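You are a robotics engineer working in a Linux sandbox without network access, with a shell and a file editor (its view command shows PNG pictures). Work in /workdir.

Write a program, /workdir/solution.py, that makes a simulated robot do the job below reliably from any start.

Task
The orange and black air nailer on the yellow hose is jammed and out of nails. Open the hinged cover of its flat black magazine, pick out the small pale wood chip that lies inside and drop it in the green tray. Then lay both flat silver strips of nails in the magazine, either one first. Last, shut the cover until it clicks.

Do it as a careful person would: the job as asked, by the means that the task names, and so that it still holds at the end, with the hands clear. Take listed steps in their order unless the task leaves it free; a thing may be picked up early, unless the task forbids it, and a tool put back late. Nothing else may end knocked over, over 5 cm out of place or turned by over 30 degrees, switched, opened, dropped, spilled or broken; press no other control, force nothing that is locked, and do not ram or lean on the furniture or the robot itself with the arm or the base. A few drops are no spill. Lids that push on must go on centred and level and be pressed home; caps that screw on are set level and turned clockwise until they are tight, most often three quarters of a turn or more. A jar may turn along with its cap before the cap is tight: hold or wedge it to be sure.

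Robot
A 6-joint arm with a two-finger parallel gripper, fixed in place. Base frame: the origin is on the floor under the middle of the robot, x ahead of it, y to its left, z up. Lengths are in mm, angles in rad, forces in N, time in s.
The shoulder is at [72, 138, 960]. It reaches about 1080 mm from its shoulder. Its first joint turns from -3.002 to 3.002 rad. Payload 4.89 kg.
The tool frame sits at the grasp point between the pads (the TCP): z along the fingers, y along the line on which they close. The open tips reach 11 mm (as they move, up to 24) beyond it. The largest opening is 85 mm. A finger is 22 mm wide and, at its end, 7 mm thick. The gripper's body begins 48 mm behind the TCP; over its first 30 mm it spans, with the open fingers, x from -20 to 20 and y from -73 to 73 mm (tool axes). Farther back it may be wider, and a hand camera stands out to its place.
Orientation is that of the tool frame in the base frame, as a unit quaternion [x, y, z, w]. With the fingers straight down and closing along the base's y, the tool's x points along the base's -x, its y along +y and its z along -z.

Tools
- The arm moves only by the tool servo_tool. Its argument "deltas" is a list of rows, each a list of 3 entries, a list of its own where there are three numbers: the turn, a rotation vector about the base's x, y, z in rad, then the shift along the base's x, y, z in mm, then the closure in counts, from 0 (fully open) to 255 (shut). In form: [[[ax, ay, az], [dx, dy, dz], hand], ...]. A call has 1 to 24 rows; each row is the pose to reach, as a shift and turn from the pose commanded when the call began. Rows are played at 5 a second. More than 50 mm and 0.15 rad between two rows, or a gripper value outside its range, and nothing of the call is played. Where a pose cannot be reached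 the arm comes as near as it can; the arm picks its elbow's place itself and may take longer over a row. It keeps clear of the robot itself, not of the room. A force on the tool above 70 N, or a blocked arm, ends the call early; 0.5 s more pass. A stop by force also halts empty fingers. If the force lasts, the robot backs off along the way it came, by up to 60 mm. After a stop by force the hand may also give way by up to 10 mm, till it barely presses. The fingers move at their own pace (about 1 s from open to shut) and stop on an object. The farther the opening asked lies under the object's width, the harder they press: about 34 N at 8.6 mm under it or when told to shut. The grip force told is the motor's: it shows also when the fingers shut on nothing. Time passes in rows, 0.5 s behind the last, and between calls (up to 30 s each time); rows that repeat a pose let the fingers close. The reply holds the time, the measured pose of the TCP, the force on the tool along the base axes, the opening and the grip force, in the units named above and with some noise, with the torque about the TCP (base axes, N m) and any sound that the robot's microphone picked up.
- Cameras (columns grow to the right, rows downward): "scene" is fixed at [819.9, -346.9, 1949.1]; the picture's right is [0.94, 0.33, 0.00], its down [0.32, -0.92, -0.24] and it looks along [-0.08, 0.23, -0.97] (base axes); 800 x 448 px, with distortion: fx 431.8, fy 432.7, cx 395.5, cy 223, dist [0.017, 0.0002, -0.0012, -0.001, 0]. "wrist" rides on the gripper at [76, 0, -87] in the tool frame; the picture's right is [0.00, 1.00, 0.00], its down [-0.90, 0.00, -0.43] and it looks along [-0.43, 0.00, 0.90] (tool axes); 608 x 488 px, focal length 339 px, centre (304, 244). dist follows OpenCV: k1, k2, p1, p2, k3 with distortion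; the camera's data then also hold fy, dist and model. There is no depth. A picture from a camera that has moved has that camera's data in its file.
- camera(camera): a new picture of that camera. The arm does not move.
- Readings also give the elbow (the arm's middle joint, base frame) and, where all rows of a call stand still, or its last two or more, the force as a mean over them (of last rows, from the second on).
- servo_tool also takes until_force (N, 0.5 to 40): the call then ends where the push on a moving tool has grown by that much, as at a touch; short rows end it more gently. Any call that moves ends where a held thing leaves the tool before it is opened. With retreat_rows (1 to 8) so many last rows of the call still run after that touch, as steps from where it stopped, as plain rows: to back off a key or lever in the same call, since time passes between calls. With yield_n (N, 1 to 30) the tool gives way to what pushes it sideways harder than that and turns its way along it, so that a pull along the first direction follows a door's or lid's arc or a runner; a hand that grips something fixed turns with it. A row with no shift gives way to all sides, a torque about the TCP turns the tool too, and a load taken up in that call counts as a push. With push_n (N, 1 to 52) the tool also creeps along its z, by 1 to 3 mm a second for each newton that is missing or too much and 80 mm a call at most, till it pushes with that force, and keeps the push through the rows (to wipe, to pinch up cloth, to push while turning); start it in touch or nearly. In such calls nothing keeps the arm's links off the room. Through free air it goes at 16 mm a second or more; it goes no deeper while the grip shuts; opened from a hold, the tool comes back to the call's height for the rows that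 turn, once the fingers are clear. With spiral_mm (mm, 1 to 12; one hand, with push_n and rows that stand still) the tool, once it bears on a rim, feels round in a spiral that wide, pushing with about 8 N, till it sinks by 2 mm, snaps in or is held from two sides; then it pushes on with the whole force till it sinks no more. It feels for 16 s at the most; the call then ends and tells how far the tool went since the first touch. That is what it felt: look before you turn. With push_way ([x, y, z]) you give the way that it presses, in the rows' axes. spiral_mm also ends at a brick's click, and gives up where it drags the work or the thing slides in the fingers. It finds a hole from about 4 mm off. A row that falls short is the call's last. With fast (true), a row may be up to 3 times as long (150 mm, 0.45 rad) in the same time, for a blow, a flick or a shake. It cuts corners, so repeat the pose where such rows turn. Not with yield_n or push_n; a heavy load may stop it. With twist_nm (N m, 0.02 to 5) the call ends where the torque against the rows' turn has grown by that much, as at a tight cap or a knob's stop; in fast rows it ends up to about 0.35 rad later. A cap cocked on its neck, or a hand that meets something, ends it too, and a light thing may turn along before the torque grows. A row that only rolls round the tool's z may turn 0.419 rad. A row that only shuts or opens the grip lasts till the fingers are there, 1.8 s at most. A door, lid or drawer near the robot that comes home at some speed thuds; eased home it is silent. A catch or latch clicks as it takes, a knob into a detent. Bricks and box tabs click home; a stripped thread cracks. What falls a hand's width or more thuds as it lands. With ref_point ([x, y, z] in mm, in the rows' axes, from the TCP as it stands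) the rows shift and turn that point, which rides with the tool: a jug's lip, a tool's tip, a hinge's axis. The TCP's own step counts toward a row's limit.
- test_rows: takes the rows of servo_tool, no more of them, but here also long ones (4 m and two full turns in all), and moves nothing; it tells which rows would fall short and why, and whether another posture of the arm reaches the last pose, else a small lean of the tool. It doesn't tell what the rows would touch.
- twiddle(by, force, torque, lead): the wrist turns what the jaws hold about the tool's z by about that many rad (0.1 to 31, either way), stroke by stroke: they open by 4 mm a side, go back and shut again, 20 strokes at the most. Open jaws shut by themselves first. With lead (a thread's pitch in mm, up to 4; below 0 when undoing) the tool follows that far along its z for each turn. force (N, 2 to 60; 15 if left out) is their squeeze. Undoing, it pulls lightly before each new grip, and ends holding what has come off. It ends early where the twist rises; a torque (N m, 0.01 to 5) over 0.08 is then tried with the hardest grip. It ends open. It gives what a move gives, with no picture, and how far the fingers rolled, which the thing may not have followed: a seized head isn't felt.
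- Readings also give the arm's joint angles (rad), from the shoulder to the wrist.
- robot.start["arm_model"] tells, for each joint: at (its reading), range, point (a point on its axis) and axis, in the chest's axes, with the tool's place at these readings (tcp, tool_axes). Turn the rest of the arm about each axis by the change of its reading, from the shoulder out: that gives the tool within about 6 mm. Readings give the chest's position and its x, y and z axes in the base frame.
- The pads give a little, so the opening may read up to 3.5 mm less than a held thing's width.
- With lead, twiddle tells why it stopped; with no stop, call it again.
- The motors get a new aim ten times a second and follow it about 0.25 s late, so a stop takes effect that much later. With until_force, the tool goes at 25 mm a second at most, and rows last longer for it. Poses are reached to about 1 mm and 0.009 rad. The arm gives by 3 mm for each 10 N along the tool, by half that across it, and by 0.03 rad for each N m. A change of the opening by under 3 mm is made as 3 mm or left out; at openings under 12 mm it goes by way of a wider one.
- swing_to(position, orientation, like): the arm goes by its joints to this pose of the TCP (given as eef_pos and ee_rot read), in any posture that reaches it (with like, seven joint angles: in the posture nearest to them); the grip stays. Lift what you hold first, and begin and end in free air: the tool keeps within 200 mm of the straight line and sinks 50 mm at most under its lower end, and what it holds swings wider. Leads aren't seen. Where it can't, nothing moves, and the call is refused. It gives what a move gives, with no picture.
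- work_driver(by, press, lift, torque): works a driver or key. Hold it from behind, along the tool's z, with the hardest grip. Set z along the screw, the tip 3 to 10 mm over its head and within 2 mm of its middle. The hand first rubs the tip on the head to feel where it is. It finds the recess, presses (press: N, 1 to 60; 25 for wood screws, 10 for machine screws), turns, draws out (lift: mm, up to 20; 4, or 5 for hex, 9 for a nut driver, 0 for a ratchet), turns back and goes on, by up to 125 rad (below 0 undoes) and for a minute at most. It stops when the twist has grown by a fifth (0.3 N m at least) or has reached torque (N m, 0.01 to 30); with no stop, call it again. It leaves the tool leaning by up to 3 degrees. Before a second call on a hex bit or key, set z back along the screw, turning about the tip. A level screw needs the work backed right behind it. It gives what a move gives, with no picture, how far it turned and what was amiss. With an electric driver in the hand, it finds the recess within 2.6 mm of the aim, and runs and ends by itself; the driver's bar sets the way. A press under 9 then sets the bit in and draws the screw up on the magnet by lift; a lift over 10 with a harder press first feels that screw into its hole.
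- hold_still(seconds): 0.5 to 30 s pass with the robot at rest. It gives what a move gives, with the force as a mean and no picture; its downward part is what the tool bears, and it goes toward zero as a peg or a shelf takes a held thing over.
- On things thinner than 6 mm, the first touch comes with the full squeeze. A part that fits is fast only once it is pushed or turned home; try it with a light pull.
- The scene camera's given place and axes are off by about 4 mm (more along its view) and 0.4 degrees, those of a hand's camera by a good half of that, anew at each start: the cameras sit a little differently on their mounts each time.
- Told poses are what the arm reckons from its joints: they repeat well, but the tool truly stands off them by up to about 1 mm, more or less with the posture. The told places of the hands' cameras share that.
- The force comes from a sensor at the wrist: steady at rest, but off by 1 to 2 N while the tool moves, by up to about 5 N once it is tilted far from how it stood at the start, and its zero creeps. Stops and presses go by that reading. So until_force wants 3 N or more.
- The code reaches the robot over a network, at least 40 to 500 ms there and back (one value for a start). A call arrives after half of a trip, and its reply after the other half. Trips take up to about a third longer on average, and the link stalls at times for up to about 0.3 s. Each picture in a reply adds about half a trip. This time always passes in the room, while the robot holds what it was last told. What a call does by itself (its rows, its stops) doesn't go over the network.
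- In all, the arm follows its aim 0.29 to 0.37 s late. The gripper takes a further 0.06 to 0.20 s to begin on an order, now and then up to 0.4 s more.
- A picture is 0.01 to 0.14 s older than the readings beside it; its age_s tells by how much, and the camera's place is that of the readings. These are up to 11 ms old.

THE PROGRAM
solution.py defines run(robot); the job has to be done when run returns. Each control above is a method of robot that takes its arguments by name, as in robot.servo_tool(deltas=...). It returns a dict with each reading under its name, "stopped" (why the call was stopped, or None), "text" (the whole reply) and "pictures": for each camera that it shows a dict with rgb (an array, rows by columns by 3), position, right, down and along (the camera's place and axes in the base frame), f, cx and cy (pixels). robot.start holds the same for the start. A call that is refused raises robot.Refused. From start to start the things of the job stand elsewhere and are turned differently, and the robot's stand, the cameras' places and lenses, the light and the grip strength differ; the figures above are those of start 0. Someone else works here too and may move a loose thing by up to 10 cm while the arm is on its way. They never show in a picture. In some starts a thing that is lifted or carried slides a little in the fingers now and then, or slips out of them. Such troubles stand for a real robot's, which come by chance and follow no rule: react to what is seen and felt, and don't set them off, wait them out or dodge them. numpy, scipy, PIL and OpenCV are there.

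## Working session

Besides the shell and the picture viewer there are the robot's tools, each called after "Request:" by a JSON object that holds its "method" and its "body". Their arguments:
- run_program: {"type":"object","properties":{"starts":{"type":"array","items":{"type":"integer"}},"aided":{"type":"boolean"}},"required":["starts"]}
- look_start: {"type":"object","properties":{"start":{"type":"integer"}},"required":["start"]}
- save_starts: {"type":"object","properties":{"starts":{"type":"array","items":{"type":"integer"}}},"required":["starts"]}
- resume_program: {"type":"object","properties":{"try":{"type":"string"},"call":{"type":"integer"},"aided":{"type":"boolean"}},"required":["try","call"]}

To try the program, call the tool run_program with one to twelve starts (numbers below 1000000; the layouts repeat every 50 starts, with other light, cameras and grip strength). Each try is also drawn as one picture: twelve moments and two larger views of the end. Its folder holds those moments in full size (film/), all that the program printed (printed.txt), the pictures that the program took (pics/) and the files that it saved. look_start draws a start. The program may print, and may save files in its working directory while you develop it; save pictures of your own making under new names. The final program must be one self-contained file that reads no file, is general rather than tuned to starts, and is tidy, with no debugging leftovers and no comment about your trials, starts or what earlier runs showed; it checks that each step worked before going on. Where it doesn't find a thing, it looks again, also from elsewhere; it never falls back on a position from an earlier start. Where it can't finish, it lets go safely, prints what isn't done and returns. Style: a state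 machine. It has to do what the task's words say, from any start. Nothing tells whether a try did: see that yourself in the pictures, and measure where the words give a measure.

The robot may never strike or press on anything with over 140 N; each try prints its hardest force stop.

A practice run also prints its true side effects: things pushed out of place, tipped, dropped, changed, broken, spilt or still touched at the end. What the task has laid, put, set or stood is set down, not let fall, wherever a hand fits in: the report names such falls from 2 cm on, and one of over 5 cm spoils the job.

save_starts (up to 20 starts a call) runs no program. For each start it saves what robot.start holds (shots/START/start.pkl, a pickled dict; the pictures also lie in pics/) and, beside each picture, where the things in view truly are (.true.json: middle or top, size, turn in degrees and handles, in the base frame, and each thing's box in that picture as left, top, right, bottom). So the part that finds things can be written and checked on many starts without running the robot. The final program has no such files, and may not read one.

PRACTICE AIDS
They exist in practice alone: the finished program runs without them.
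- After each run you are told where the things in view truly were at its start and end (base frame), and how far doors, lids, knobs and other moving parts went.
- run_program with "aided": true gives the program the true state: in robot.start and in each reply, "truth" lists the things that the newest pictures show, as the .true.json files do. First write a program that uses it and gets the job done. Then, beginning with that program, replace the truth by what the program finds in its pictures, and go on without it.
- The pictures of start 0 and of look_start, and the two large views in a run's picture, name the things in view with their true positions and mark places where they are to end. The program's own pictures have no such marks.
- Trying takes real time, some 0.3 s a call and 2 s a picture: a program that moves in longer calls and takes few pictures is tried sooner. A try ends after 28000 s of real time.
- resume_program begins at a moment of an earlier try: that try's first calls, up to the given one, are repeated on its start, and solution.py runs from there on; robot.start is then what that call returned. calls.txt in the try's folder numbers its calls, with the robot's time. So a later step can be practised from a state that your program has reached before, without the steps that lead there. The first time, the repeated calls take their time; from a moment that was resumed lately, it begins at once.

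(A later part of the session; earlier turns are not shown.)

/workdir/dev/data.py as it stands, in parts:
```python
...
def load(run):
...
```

View /workdir/v/a.png

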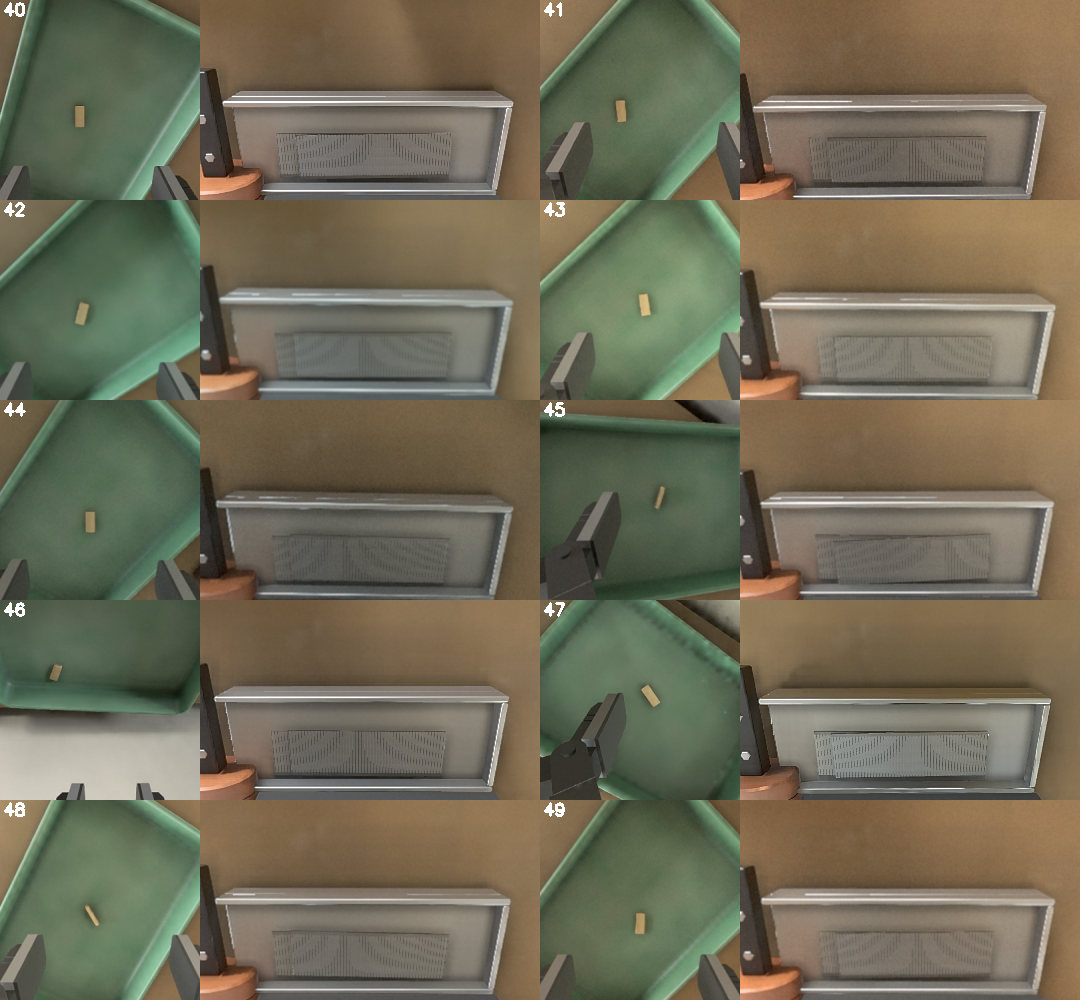

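```bash
cd /workdir && python - <<'E'
import cv2, numpy as np, glob
r='runs/029_start46/pics/'
names=['036','039','045','053','057','059','074','078','080','083','085','088']
T=[]
for n in names:
    im=cv2.imread(glob.glob(r+n+'_wrist.png')[0]); im=cv2.resize(im,(380,305),interpolation=cv2.INTER_AREA)
    cv2.putText(im,n,(4,18),0,0.6,(255,255,255),2); T.append(im)
cv2.imwrite('v/b.png',np.vstack([np.hstack(T[i:i+4]) for i in range(0,12,4)]))
E
for s in 028_start35 028_start36 028_start39 029_start40 029_start42 029_start44 029_start45 029_start47; do echo $s $(awk '{printf "%s", substr($4,1,1)}' runs/$s/calls.txt); done; grep -n "def \|^class " solution.py | sed -n 1,140p | awk '{printf "%s ", $0} END {print ""}' | cut -c1-5000
```

```text
028_start35 cscscscscscscssscssssscssssscsscscssssscsscssssscsscscscscsssssssscsscscsssssssscsssssscssssssscscscscsssssssscsscscssssssscssssscssssssscscscsssssssc
028_start36 cscscscscscscssscssssscssssscsscscssssscsscssssscsscscscscscscsssssssscsscscsssssssscssssscssssssscscscscsssssssscsssssscssssssscscscsssssssc
028_start39 cscscscscscscssscssssscssssscsscscssssscsscssssscsscscscscssssssscsssssscssssssscscscscsssssssscsscscssssssscssssscssssssscscscsssssssc
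029_start40 cscscscscscscssscssssscssssscsscscssssscsscssssscsscscscscsssssssscssssscssssssscscscscssssssssscssssscssssssscscscsssssssc
029_start42 cscscscscscscssscssssscssssscsscscssssscsscssssscsscscscscscscsssssssscssssscssssssscscscscssssssscsscscsssssssscsssssscssssssscscscsssssssc
029_start44 cscscscscscscssscssssscssssscsscscssssscsscssssscsscscscscsssssssscssssscssssssscscscscssssssssscsscscsssssssscsssssscssssssscscscsssssssc
029_start45 cscscscscscscssscssssscssssscsscscssssscsscssssscsscscscscsssssssscsscscsssssssscsssssscssssssscscscscsssssssscsscscssssssscsscscssssssscsssssscssssssscscscsssssssc
029_start47 cscscscscscscssscssssscssssscsscscssssscsscssssscsscscscscsssssssscssssscssssssscscscscsssssssscsscscsssssssscsssssscssssssscscscsssssssc
51:def turn(axis, degrees): 55:def heading(degrees): 60:def wrap(degrees, period=360.0): 64:def box(xs, ys, zs): 68:def tip_reach(opening): 74:def finger_solids(opening): 88:def warmth(rgb): 93:def redness(rgb): 98:def lightness(rgb): 102:def sample(image, pixels): 109:class Grid: 112:    def __init__(self, centre, half, cell, yaw=0.0): 121:class View: 128:    def __init__(self, picture, mount=np.zeros(6), gains=1.0, opening=None): 137:    def mask(self, solids, mount=None): 144:    def camera(self, mount=None): 149:    def from_tool(self, points): 153:    def project(self, points, mount=None): 162:    def top(self, grid): 170:def match(grid, layers, yaws): 194:def rectangle(x0, x1, y0, y1): 198:def border(length, width, gap, depth): 200:    def region(x, y): 206:def peak(score): 212:def hidden(eye, points, solid): 222:def outline_samples(view, solids, mount): 253:def find_edges(view, pixels, normals, orange, reach): 274:def fit_outlines(views, model, orange, guess, spread, mount_spread=np.zeros(6), reaches=(14, 8, 4,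 3)): 297:        def misses(trial): 320:class Nailer(namedtuple('Nailer', 'x y z yaw cover')): 333:    def bench(self): 336:    def at(self, points): 339:    def local(self, points): 342:    def on_cover(self, points, angle): 346:    def solids(self): 350:    def covers(self, points, margin=0.0): 355:    def in_channel(self, points, margin=0.0): 359:def levelled(evidence, valid): 364:def spot_nailer(view, centre, half, yaws=range(0, 360, 8)): 371:    def bare(x, y): 385:def guess_cover_angle(view, nailer): 394:def fit_nailer(views, guess, spread, **options): 399:def track_nailer(view, last, height_spread=0.0): 411:def white_balance(views, nailer): 419:def slab(size): 423:def find_tray(view, centre, half): 439:def tray_holds(tray, points): 444:def clearance(point, origin, yaw, limits): 452:def paleness(rgb): 457:def chip_contrast(view, top, yaw): 468:def find_chip(view, centre, half, allowed): 490:def nails_along(views, band, length, width): 502:def strip_solid(x, y, z, yaw): 507:def fit_strip(view, guess, least_support): 515:def bench_top(rgb, permitted): 525:def find_strips(view, centre, half, allowed, close=False): 555:def count_strips(views, nailer): 561:def find_bench_edge(view, inside): 586:def inset(edge, points): 593:def strip_covers(strip, points, margin): 598:def plan_slide(view, strip, others, nailer, edge): 652:def hand(yaw, roll=0.0, pitch=0.0): 657:def pointing(rotation): 661:def hand_yaw(rotation): 667:def lowest_corner(rotation): 673:def up(height): 677:class Arm: 680:    def __init__(self, robot): 688:    def tcp(self): 692:    def rotation(self): 696:    def opening(self): 700:    def tip(self): 703:    def holds(self, least, most): 706:    def outward(self, tip): 711:    def reaches(self, tip, rotation): 720:    def leaned(self, tip, rotation, level=False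): 734:    def play(self, rows, **stops): 739:    def follow(self, poses, opening=None, step=40.0, swing=7.0, in_touch=False, **stops): 765:    def move(self, tip, rotation=None, **options): 768:    def feel(self, tip, rotation=None, step=2.0, force=3.0): 773:    def fingers(self, opening): 779:    def withdraw(self, distance): 784:    def travel(self, tip, rotation, height, opening=None, step=40.0): 802:class NailerLost(Exception): 806:class Job: 811:    def __init__(self, robot): 821:    def run(self): 837:    def next_task(self): 846:    def let_go(self): 857:    def report(self): 867:    def safe_height(self): 871:    def grasp(self, yaw, roll=0.0, pitch=0.0): 875:    def picture(self): 879:    def overview(self): 882:    def look_from(self, tip, rotation, opening=None): 886:    def nailer_stayed(self, view, slack): 896:    def look_at_nailer(self, place, yaw, roll=0.0, opening=None): 904:    def views_about(self, centre, height=200.0): 911:    def search_views(self): 918:    def locate_nailer(self): 930:    def calibrate(self): 948:    def open_cover(self): 956:    def pull_tab(self): 960:        def pose(angle): 979:    def push_cover_upright(self): 983:        def pose(angle, back=(0, 0, 0)): 992:    def shut_cover(self): 998:        def behind(angle, clearance): 1016:    def chip_in_channel(self): 1024:    def chip_on_bench(self): 1034:    def pick_chip(self): 1061:    def chip_grasp(self, chip): 1085:    def seek_tray(self): 1095:    def drop_chip(self): 1124:    def chip_seen_in(self, tray): 1135:    def find_edge(self): 1146:    def on_bench(self, points): 1150:    def choose_strip(self): 1170:    def strip_near(self, centre, slack): 1176:    def drag(self, start, shift, rotation): 1186:    def fetch_strip(self): 1197:    def slide_strip(self): 1222:    def pick_strip(self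): 1241:    def lay_strip(self): 1249:        def pose(x, y, z, roll=0.0): 1252:        def height(): 1280:    def strip_lost(self): 1285:    def check_strips(self): 1298:def run(robot): 
```

View /workdir/v/b.png

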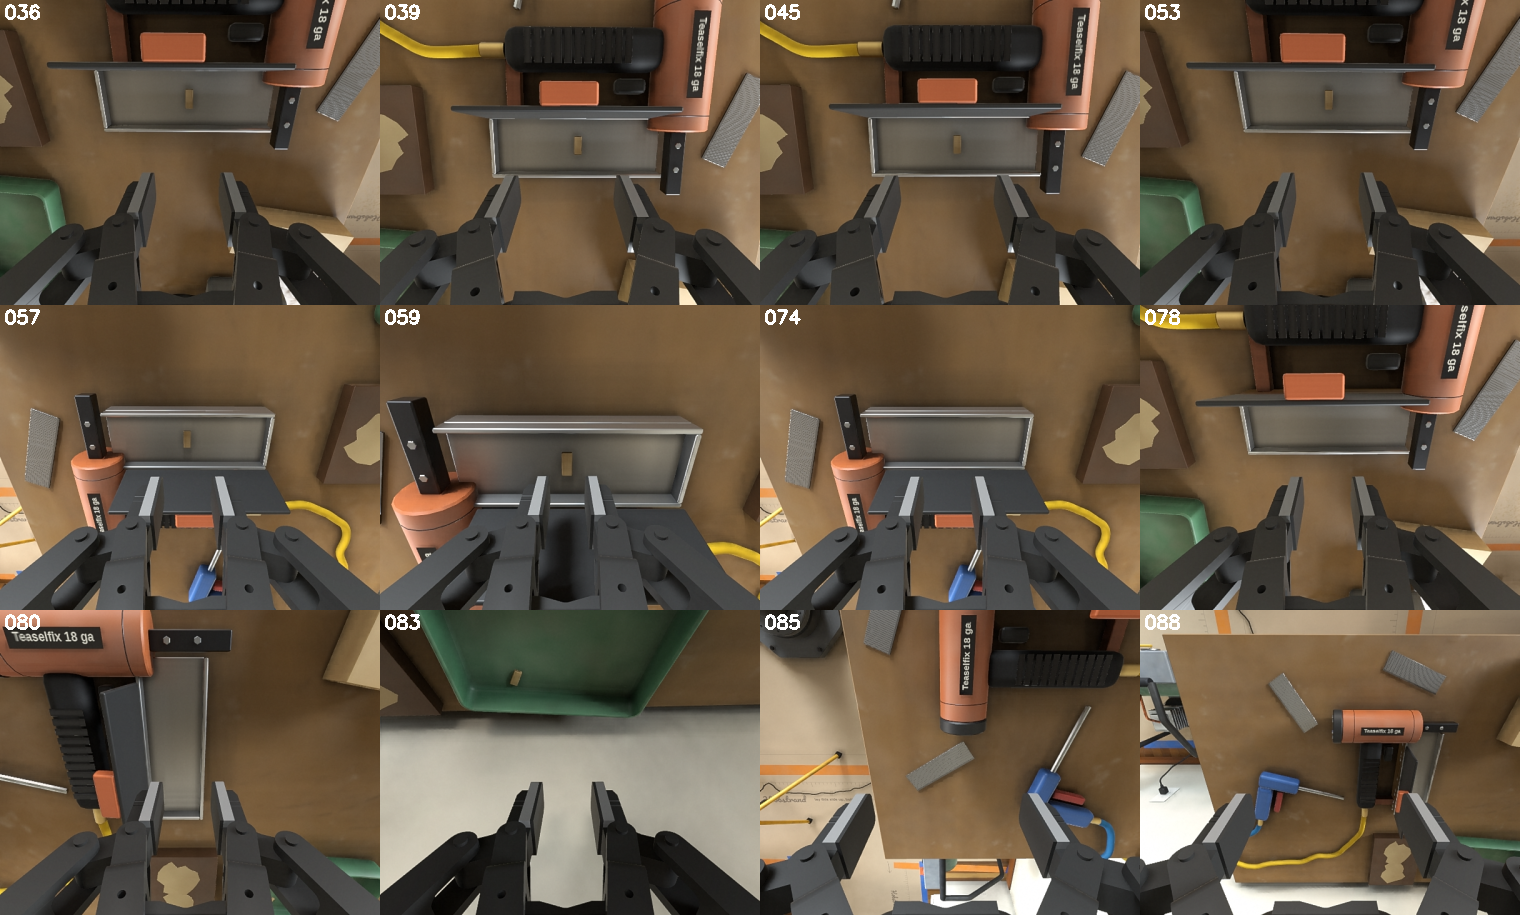

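```bash
cd /workdir && sed -n 1034,1297p solution.py
```

```text
    def pick_chip(self):
        """Pinch the chip by its long sides, wherever it lies."""
        arm = self.arm
        chip = self.chip_in_channel()
        if chip is None and self.chip_place is not None:
            chip = self.chip_on_bench()
        if chip is None or self.tray and tray_holds(self.tray, chip.centre):
            self.chip_out, self.chip_in_tray = True, chip is not None
            return self.next_task()
        spot, rotation, opening = self.chip_grasp(chip)
        arm.travel(spot + up(35), rotation, self.safe_height, opening)
        seen = chip.centre
        chip = find_chip(self.picture(), seen, 40, lambda points: np.linalg.norm(points - seen, axis=-1) < 25)
        self.chip_place = spot = self.chip_grasp(chip)[0] if chip else spot
        arm.move(spot + up(14), rotation, step=5, until_force=3)
        if arm.tip[2] < spot[2] + 17 and arm.feel(spot - up(6), rotation) and arm.tip[2] < spot[2] + 9:
            arm.move(arm.tip - up(0.5))
            arm.fingers(0)
        arm.move(np.append(arm.tip[:2], spot[2] + 32), step=10)
        if arm.holds(4, 23):
            self.chip_misses = 0
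            return self.drop_chip
        print('The chip is not in the fingers; looking for it.')
        self.chip_misses += 1
        self.let_go()
        return self.pick_chip

    def chip_grasp(self, chip):
        """Where to set the fingertips for the chip, the hand's rotation and its opening.

        The fingers close across the chip, unless a wall or the arm's reach rules their direction,
        or something was in their way the last time.
        """
        nailer, tray, spot, yaw = self.nailer, self.tray, chip.centre, chip.yaw
        walls = [clearance(spot, nailer[:3], nailer.yaw, limits) for limits in nailer.FOOTPRINT]
        if tray:
            walls.append(clearance(spot, *tray, np.repeat(TRAY[:2], 2) * [-0.5, 0.5, -0.5, 0.5]))
        room, away = min(walls)
        if nailer.in_channel(spot):
            spot, yaw = nailer.at(np.clip(nailer.local(spot), (-55, -13, 0), (55, 13, 0))), nailer.yaw + 90
        elif room < 45:
            spot, yaw = spot + np.clip(15 - room, 0, 11) * heading(away), away
        elif not self.arm.reaches(spot + up(35), hand(0)):
            yaw = self.arm.outward(spot) + 30
        if not nailer.in_channel(spot):
            yaw += RETRY_TURNS[self.chip_misses % len(RETRY_TURNS)]
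        yaw = wrap(yaw + np.clip(wrap(chip.yaw - yaw, 90), -12, 12) + 90, 180) - 90
        span = abs(heading(chip.yaw - yaw)[1::-1]) @ CHIP[:2]
        rotation = self.arm.leaned(spot + up(35), hand(yaw), level=True)
        return spot - lowest_corner(rotation) * [1, 1, 0], rotation, span + 14

    def seek_tray(self):
        centre = np.append(self.nailer[:2], self.nailer.bench)
        tray = find_tray(self.overview(), centre, 600)
        if tray is None:
            for view in self.views_about(self.nailer.at([100, 200, -FLOOR_HEIGHT]), 250):
                tray = find_tray(view, centre, 600)
                if tray:
                    break
        return tray

    def drop_chip(self):
        """Carry the chip over the tray, let it go just above the floor and see that it lies there."""
        arm = self.arm
        tray = self.seek_tray()
        for _ in range(4):
            if tray is None or not arm.holds(4, 23):
                break
            self.tray = tray
            spot = tray.centre + up(20)
            hover = spot + up(32)
            rotation = arm.leaned(hover, hand(arm.outward(spot) - 150))
            if self.nailer.in_channel(arm.tip):
                arm.move(self.nailer.at([self.nailer.local(arm.tip)[0], 70, 32]), step=20)
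            if not arm.holds(4, 23) or not arm.travel(hover, rotation, hover[2], step=20):
                break
            tray = find_tray(self.picture(), self.tray.centre, 260) or self.seek_tray()
            if tray and np.linalg.norm(tray.centre - self.tray.centre) < 22:
                arm.feel(spot, rotation, step=5)
                arm.fingers(arm.opening + 8)
                arm.move(hover, rotation, step=20)
                self.chip_in_tray = self.chip_out = self.chip_seen_in(tray)
                break
        if self.chip_in_tray:
            return self.next_task()
        print('The chip was not delivered; looking for it.')
        self.chip_place = arm.tip
        self.let_go()
        return self.pick_chip

    def chip_seen_in(self, tray):
        for height, yaw in ((90, -150), (150, -90)):
            place = tray.centre + up(height)
            rotation = self.arm.leaned(place, hand(self.arm.outward(place) + yaw))
            self.arm.travel(place, rotation, place[2], opening=70)
            if find_chip(self.picture(), tray.centre + up(4), 110, lambda points: tray_holds(tray, points)):
                return True
        return False

    # ---- the strips

    def find_edge(self):
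        """The bench's front edge, once two views from different places agree on it."""
        inside, edges = self.nailer.at([-100, -120, -FLOOR_HEIGHT]), []
        for shift, yaw in (((-20, -40, 190), -90), ((-30, -50, 290), 0), ((-70, 30, 230), -90), ((-90, 0, 250), 0)):
            edge = find_bench_edge(self.look_from(inside + shift, hand(yaw), 85), inside)
            for other in edges if edge else []:
                if abs(inset(other, edge.point)) < 3.5 and abs(other.yaw - edge.yaw) < 1.5:
                    return Edge((edge.point + other.point) / 2, (edge.yaw + other.yaw) / 2)
            edges += [edge] if edge else []
        return None

    def on_bench(self, points):
        near = np.linalg.norm(points - self.arm.base, axis=-1) < FARTHEST
        return near & (inset(self.edge, points) > 0) & ~self.nailer.covers(points)

    def choose_strip(self):
        """Find the strips on the bench, and pick the one that slides to the edge most easily."""
        self.edge = self.edge or self.find_edge()
        if self.edge is None:
            return self.choose_strip
        centre = self.nailer.at([-150, -170, -FLOOR_HEIGHT])
        for shift in ((0, 0), (-20, 230), (-60, -170), (150, 230), (130, -100)):
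            view = self.look_from(centre + [*shift, 290], hand(0), 85)
            self.nailer_stayed(view, 20)
            view.mask(self.nailer.solids())
            strips = find_strips(view, centre + [*shift, 0], 420, self.on_bench)
            plans = [(*plan_slide(view, strip, [s for s in strips if s is not strip], self.nailer, self.edge), strip)
                     for strip in strips if sum(np.linalg.norm(strip.centre - place) < 8 for place in self.tried) < 3]
            if plans:
                _, self.slide, self.strip = min(plans, key=lambda plan: plan[0])
                self.tried.append(self.strip.centre)
                return self.slide_strip if self.arm.reaches(self.strip.centre + up(25), hand(0)) else self.fetch_strip
        self.strips_in = self.strips_seen + self.strips_set_down > 0
        return self.shut_cover if self.strips_in else None

    def strip_near(self, centre, slack):
        """The strip within `slack` mm of this place in a new picture, or None."""
        strips = find_strips(self.picture(), np.append(centre[:2], self.nailer.bench), 140, self.on_bench, close=True)
        strips = [strip for strip in strips if np.linalg.norm((strip.centre - centre)[:2]) < slack]
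        return min(strips, key=lambda strip: np.linalg.norm(strip.centre - centre), default=None)

    def drag(self, start, shift, rotation):
        """Set the fingertips on what lies at `start`, and draw it along."""
        arm = self.arm
        start = start - lowest_corner(rotation) * [1, 1, 0]
        arm.travel(start + up(30), rotation, self.safe_height, opening=14)
        if arm.feel(start - up(8), rotation) and arm.tip[2] < start[2] + 10:
            pressed = arm.tip - up(2)
            arm.follow([(pressed, rotation), (pressed + shift, rotation)], step=6, in_touch=True)
        arm.withdraw(40)

    def fetch_strip(self):
        """Draw a strip that the upright hand can't reach toward the robot."""
        arm, hover = self.arm, self.strip.centre + up(75)
        outward = arm.outward(hover)
        rotation = arm.leaned(hover, hand(outward - 160), level=True)
        arm.travel(hover, rotation, self.safe_height, opening=76)
        strip = self.strip_near(self.strip.centre, 25)
        if strip:
            self.drag(strip.centre, -50 * heading(outward), rotation)
        return self.choose_strip

    def slide_strip(self):
        """Press both fingertips on the strip and slide it until one end stands out over the edge."""
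        arm, slant = self.arm, self.slide[0][1]
        beside_cover = slab((300, 280))(*self.nailer.local(self.strip.centre)[:2])
        square = self.edge.yaw + (90 if slant < 0 and not beside_cover else -90)
        hover = self.strip.centre + up(65)
        arm.travel(hover, arm.leaned(hover, hand(square + slant)), self.safe_height, opening=76)
        strip = self.strip_near(self.strip.centre, 25)
        if strip is None or abs(wrap(strip.yaw - self.strip.yaw, 180)) > 8:
            return self.choose_strip
        rotation = hand(square + slant + wrap(strip.yaw - self.strip.yaw, 180))
        arm.follow([(strip.centre + up(25), rotation), (strip.centre + up(8), rotation)], step=15)
        if not arm.feel(strip.centre - up(6), rotation) or arm.tip[2] > strip.centre[2] + 7:
            return self.choose_strip
        self.strip_top = arm.tip[2]
        fading = np.linspace(1, 0, len(self.slide))[:, None] * (strip.centre - self.strip.centre)
        centres = np.array([centre for centre, _ in self.slide]) + fading
        lag = np.clip(inset(self.edge, strip.centre) - EDGE_INSET, -SLIDE_LAG, SLIDE_LAG)
        centres[-1] -= lag * heading(self.edge.yaw)
        centres[:, 2] = self.strip_top - 3.5
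        way = [(centre, hand(square + angle)) for centre, (_, angle) in zip(centres, self.slide)]
        arm.follow([(centres[0], rotation)] + way[1:] + way[-1:], step=8, swing=6, in_touch=True)
        arm.withdraw(20)
        return self.pick_strip

    def pick_strip(self):
        """Grip the end that stands out by its two edges, and lift the strip."""
        arm, goal = self.arm, self.slide[-1][0]
        arm.travel(goal + up(65), hand(self.edge.yaw), goal[2] + 65, opening=42)
        strip = self.strip_near(goal, 40)
        if strip is None:
            return self.choose_strip
        depth, skew = inset(self.edge, strip.centre), wrap(strip.yaw - self.edge.yaw, 180)
        self.grip_offset, yaw = max(GRIP_OFFSET, depth + 17 + abs(skew) / 2), self.edge.yaw + skew
        if self.grip_offset > 41 or abs(skew) > 12:
            return self.choose_strip
        spot = np.append((strip.centre - self.grip_offset * heading(yaw))[:2], self.strip_top)
        arm.move(spot + up(12), hand(yaw), step=20)
        if arm.feel(spot - up(GRIP_DEPTH), hand(yaw), step=3, force=4):
            return self.choose_strip
        arm.fingers(27)
        arm.move(arm.tip + up(16) + 8 * heading(yaw), step=6)
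        return self.lay_strip if arm.holds(29, 35) else self.choose_strip

    def lay_strip(self):
        """Carry the strip round the nailer's nose and set it down in the magazine.

        The hand leans away from the open cover, and the lower fingertip feels for the floor.
        A strip that droops in the fingers touches first, and is levelled by a firmer push.
        """
        arm = self.arm

        def pose(x, y, z, roll=0.0):
            return self.nailer.at([x, y, z]), self.grasp(0, roll)

        def height():
            return self.nailer.local(arm.tip)[2]

        x, y, _ = self.nailer.local(arm.tip)
        lane, level = (-208 - self.grip_offset, 22) if x < -235 else (min(x + 20, -165), 52)
        along = STAGGER * (min(self.strips_seen + self.strips_set_down, 1) - 0.5) - self.grip_offset
        way = [pose(lane, y, level), pose(lane, 85, level), pose(along, 85, level)]
        arm.follow(way + [pose(along, 45, 31, LAY_ROLL)], step=30)
        for _ in range(3):
            if arm.holds(29, 35) and self.nailer_stayed(self.picture(), 8):
                arm.move(*pose(along, LAY_SHIFT, 31, LAY_ROLL), step=12)
                for force in (3, 7):
                    if arm.holds(29, 35) and height() > 13.5:
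                        arm.feel(*pose(along, LAY_SHIFT, 2, LAY_ROLL), step=2.5, force=force)
                if height() < 21:
                    break
            if not arm.holds(29, 35):
                return self.strip_lost
            arm.follow([(arm.tip + up(max(0.0, 31 - height())), arm.rotation), pose(along, 45, 31, LAY_ROLL)], step=15)
        else:
            arm.move(*pose(along, 85, 31), step=15)
            raise NailerLost
        self.strips_set_down += arm.holds(29, 35)
        arm.fingers(36)
        arm.move(arm.tip + up(15) + 3 * heading(self.nailer.yaw + 90), step=5)
        arm.withdraw(50)
        return self.check_strips

    def strip_lost(self):
        print('The strip has left the fingers; looking for it.')
        self.let_go()
        return self.check_strips

    def check_strips(self):
        """Count the strips in the magazine; they are all in once eye and hand agree on two."""
        views = [self.look_at_nailer((0, 0, 110), -90, opening=40), self.look_at_nailer((-20, 10, 110), 0)]
        on_rim = nails_along(views, Thing(self.nailer.at([0, 30, 15]), self.nailer.yaw), 140, 6)
        if len(on_rim) > 25:
            start, inward = self.nailer.at([np.median(on_rim), 30, 15]), heading(self.nailer.yaw - 90)
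            self.drag(start, 35 * inward, self.grasp(-90))
            return self.check_strips
        self.strips_seen = count_strips(views, self.nailer)
        self.strips_in = self.strips_seen == 2 and self.strips_set_down >= 2
        return self.next_task()
```

```bash
cd /workdir && python - <<'E'
import cv2, numpy as np, glob, json
# start 45: all wrist pictures of the strip phase
r='runs/029_start45/pics/'
fs=sorted(glob.glob(r+'*_wrist.png'))
fs=[f for f in fs if int(f.split('/')[-1][:3])>72]
print(len(fs))
T=[]
for f in fs[:24]:
    im=cv2.imread(f); im=cv2.resize(im,(266,213),interpolation=cv2.INTER_AREA)
    cv2.putText(im,f.split('/')[-1][:3],(4,18),0,0.6,(255,255,255),2); T.append(im)
while len(T)%6: T.append(T[0]*0)
cv2.imwrite('v/b.png',np.vstack([np.hstack(T[i:i+6]) for i in range(0,len(T),6)]))
# magazine close-ups, left end enlarged
rows=[]
for r in sorted(glob.glob('runs/028*')+glob.glob('runs/029*')):
    fs=sorted(glob.glob(r+'/pics/*_wrist.png')); P=[(f,json.load(open(f[:-3]+'json'))) for f in fs]
    j=[i for i,(f,m) in enumerate(P[:-1]) if m['right'][0]>0.95 and m['position'][2]<1135][-1]
    im=cv2.imread(P[j][0])[178:252,200:400]
    g=cv2.cvtColor(im,cv2.COLOR_BGR2GRAY).astype(np.float32); lo,hi=np.percentile(g,[2,92]); g=np.clip((g-lo)/(hi-lo),0,1)*255
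    t=cv2.resize(g.astype(np.uint8),(400,148),interpolation=cv2.INTER_CUBIC); cv2.putText(t,r.split('start')[-1],(3,15),0,0.55,0,2); rows.append(t)
cv2.imwrite('v/c.png',np.vstack([np.hstack(rows[i:i+4]) for i in range(0,20,4)]))
E
```

```text
22
```

View /workdir/v/b.png

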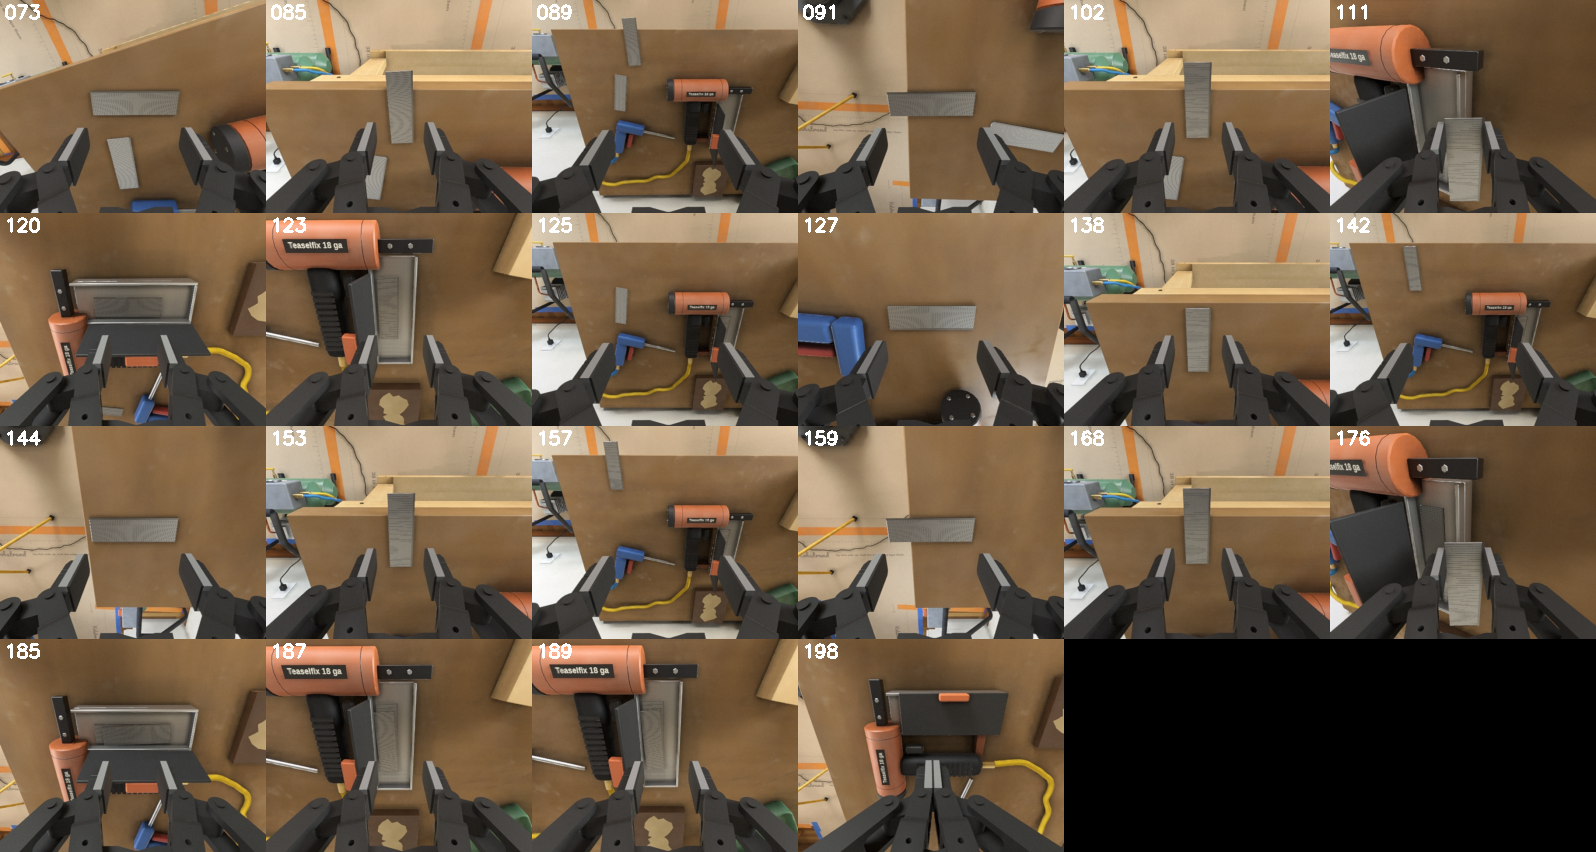

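View /workdir/v/c.png

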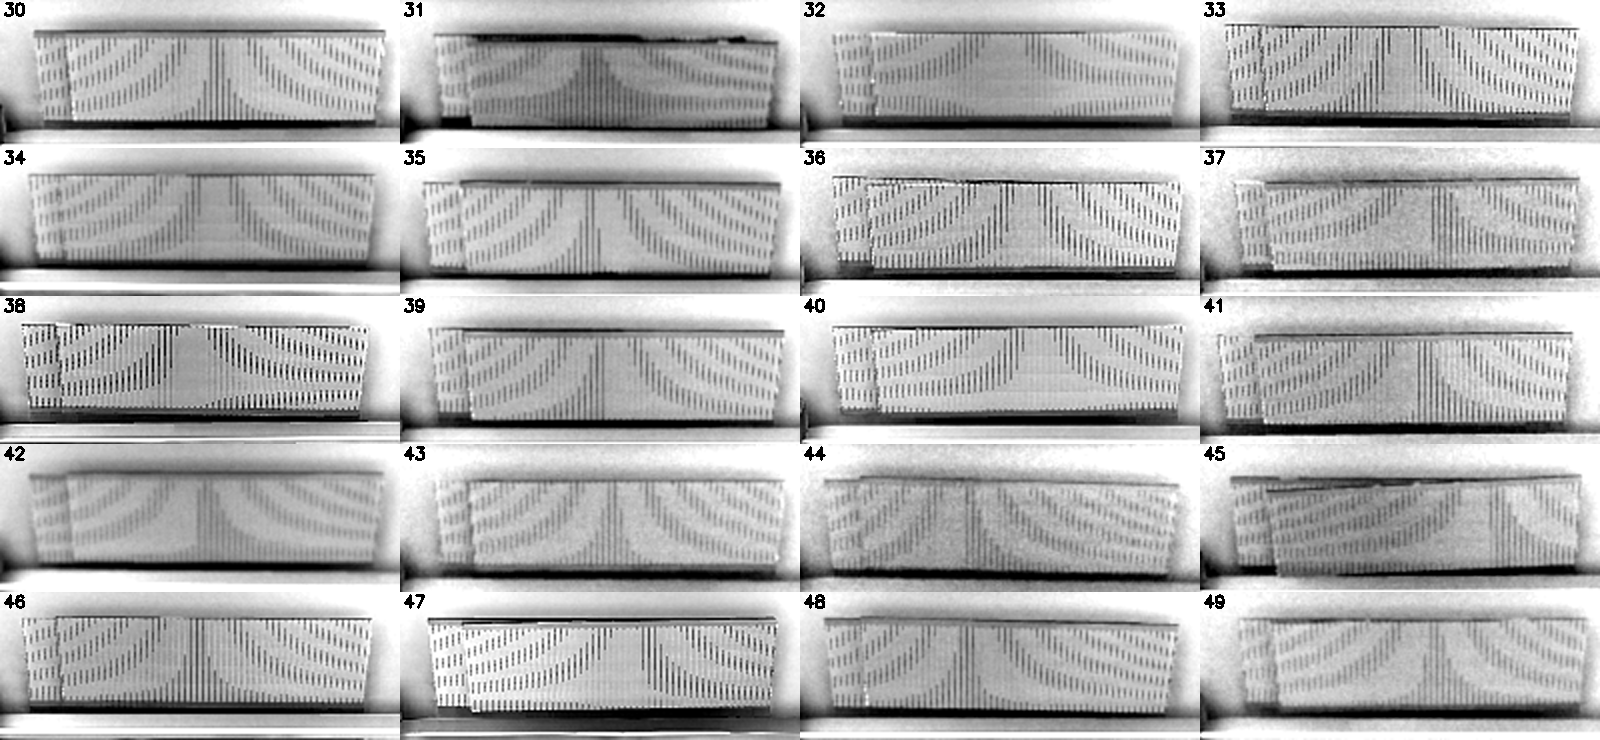

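```bash
cd /workdir && for d in runs/028_* runs/029_*; do p=$(awk '{printf "%s", substr($4,1,1)}' $d/calls.txt); echo "$(basename $d) calls=${#p} reslides=$(echo $p | grep -oP 'ssssssc(?=sscscssssss)' | wc -l) $(tr '\n' ' ' < $d/printed.txt)"; done; sed -n 992,1013p solution.py; md5sum solution.py; python -c "import ast;ast.parse(open('solution.py').read());print('parses')"; grep -nE "open\(|imwrite|truth|pickle" solution.py
```

```text
028_start30 calls=124 reslides=0 Done. 
028_start31 calls=123 reslides=0 Done. 
028_start32 calls=122 reslides=0 Done. 
028_start33 calls=122 reslides=0 Done. 
028_start34 calls=125 reslides=0 Done. 
028_start35 calls=150 reslides=2 Done. 
028_start36 calls=141 reslides=1 Done. 
028_start37 calls=121 reslides=0 Done. 
028_start38 calls=122 reslides=0 Done. 
028_start39 calls=135 reslides=1 Done. 
029_start40 calls=123 reslides=0 Done. 
029_start41 calls=121 reslides=0 Done. 
029_start42 calls=140 reslides=1 Done. 
029_start43 calls=121 reslides=0 Done. 
029_start44 calls=138 reslides=1 Done. 
029_start45 calls=164 reslides=3 Done. 
029_start46 calls=139 reslides=0 The chip was not delivered; looking for it. Done. 
029_start47 calls=137 reslides=1 Done. 
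029_start48 calls=124 reslides=0 Done. 
029_start49 calls=127 reslides=0 Done. 
    def shut_cover(self):
        """Swing the cover down with the shut fingertips and press it until it clicks."""
        arm = self.arm
        self.look_at_nailer((-20, 10, 115), 0)
        rotation = self.grasp(0, 0, -10)

        def behind(angle, clearance):
            height = 20 + 7 * np.sin(np.radians(angle)) + clearance
            return self.nailer.on_cover(np.array([-35.0, 20.0, height]), angle), rotation

        start = max(self.nailer.cover, 5.0)
        arm.travel(*behind(start, 12), self.safe_height, opening=0)
        arm.clicked = False
        arm.follow([behind(angle, 0) for angle in (*np.arange(start, 5, -8), 5, 5)], step=10)
        for force in (15, 28, 42):
            if not arm.clicked:
                arm.feel(arm.tip - up(12 + force / 2), step=1.5, force=force)
                arm.move(behind(5, 0)[0], rotation, step=5)
        self.look_at_nailer((-20, -20, 130), -90)
        self.shut = arm.clicked and self.nailer.cover < 4
        return None if self.shut else self.shut_cover

f991f2f6852adfcc93ef6aa71410bb21  solution.py
parses
```

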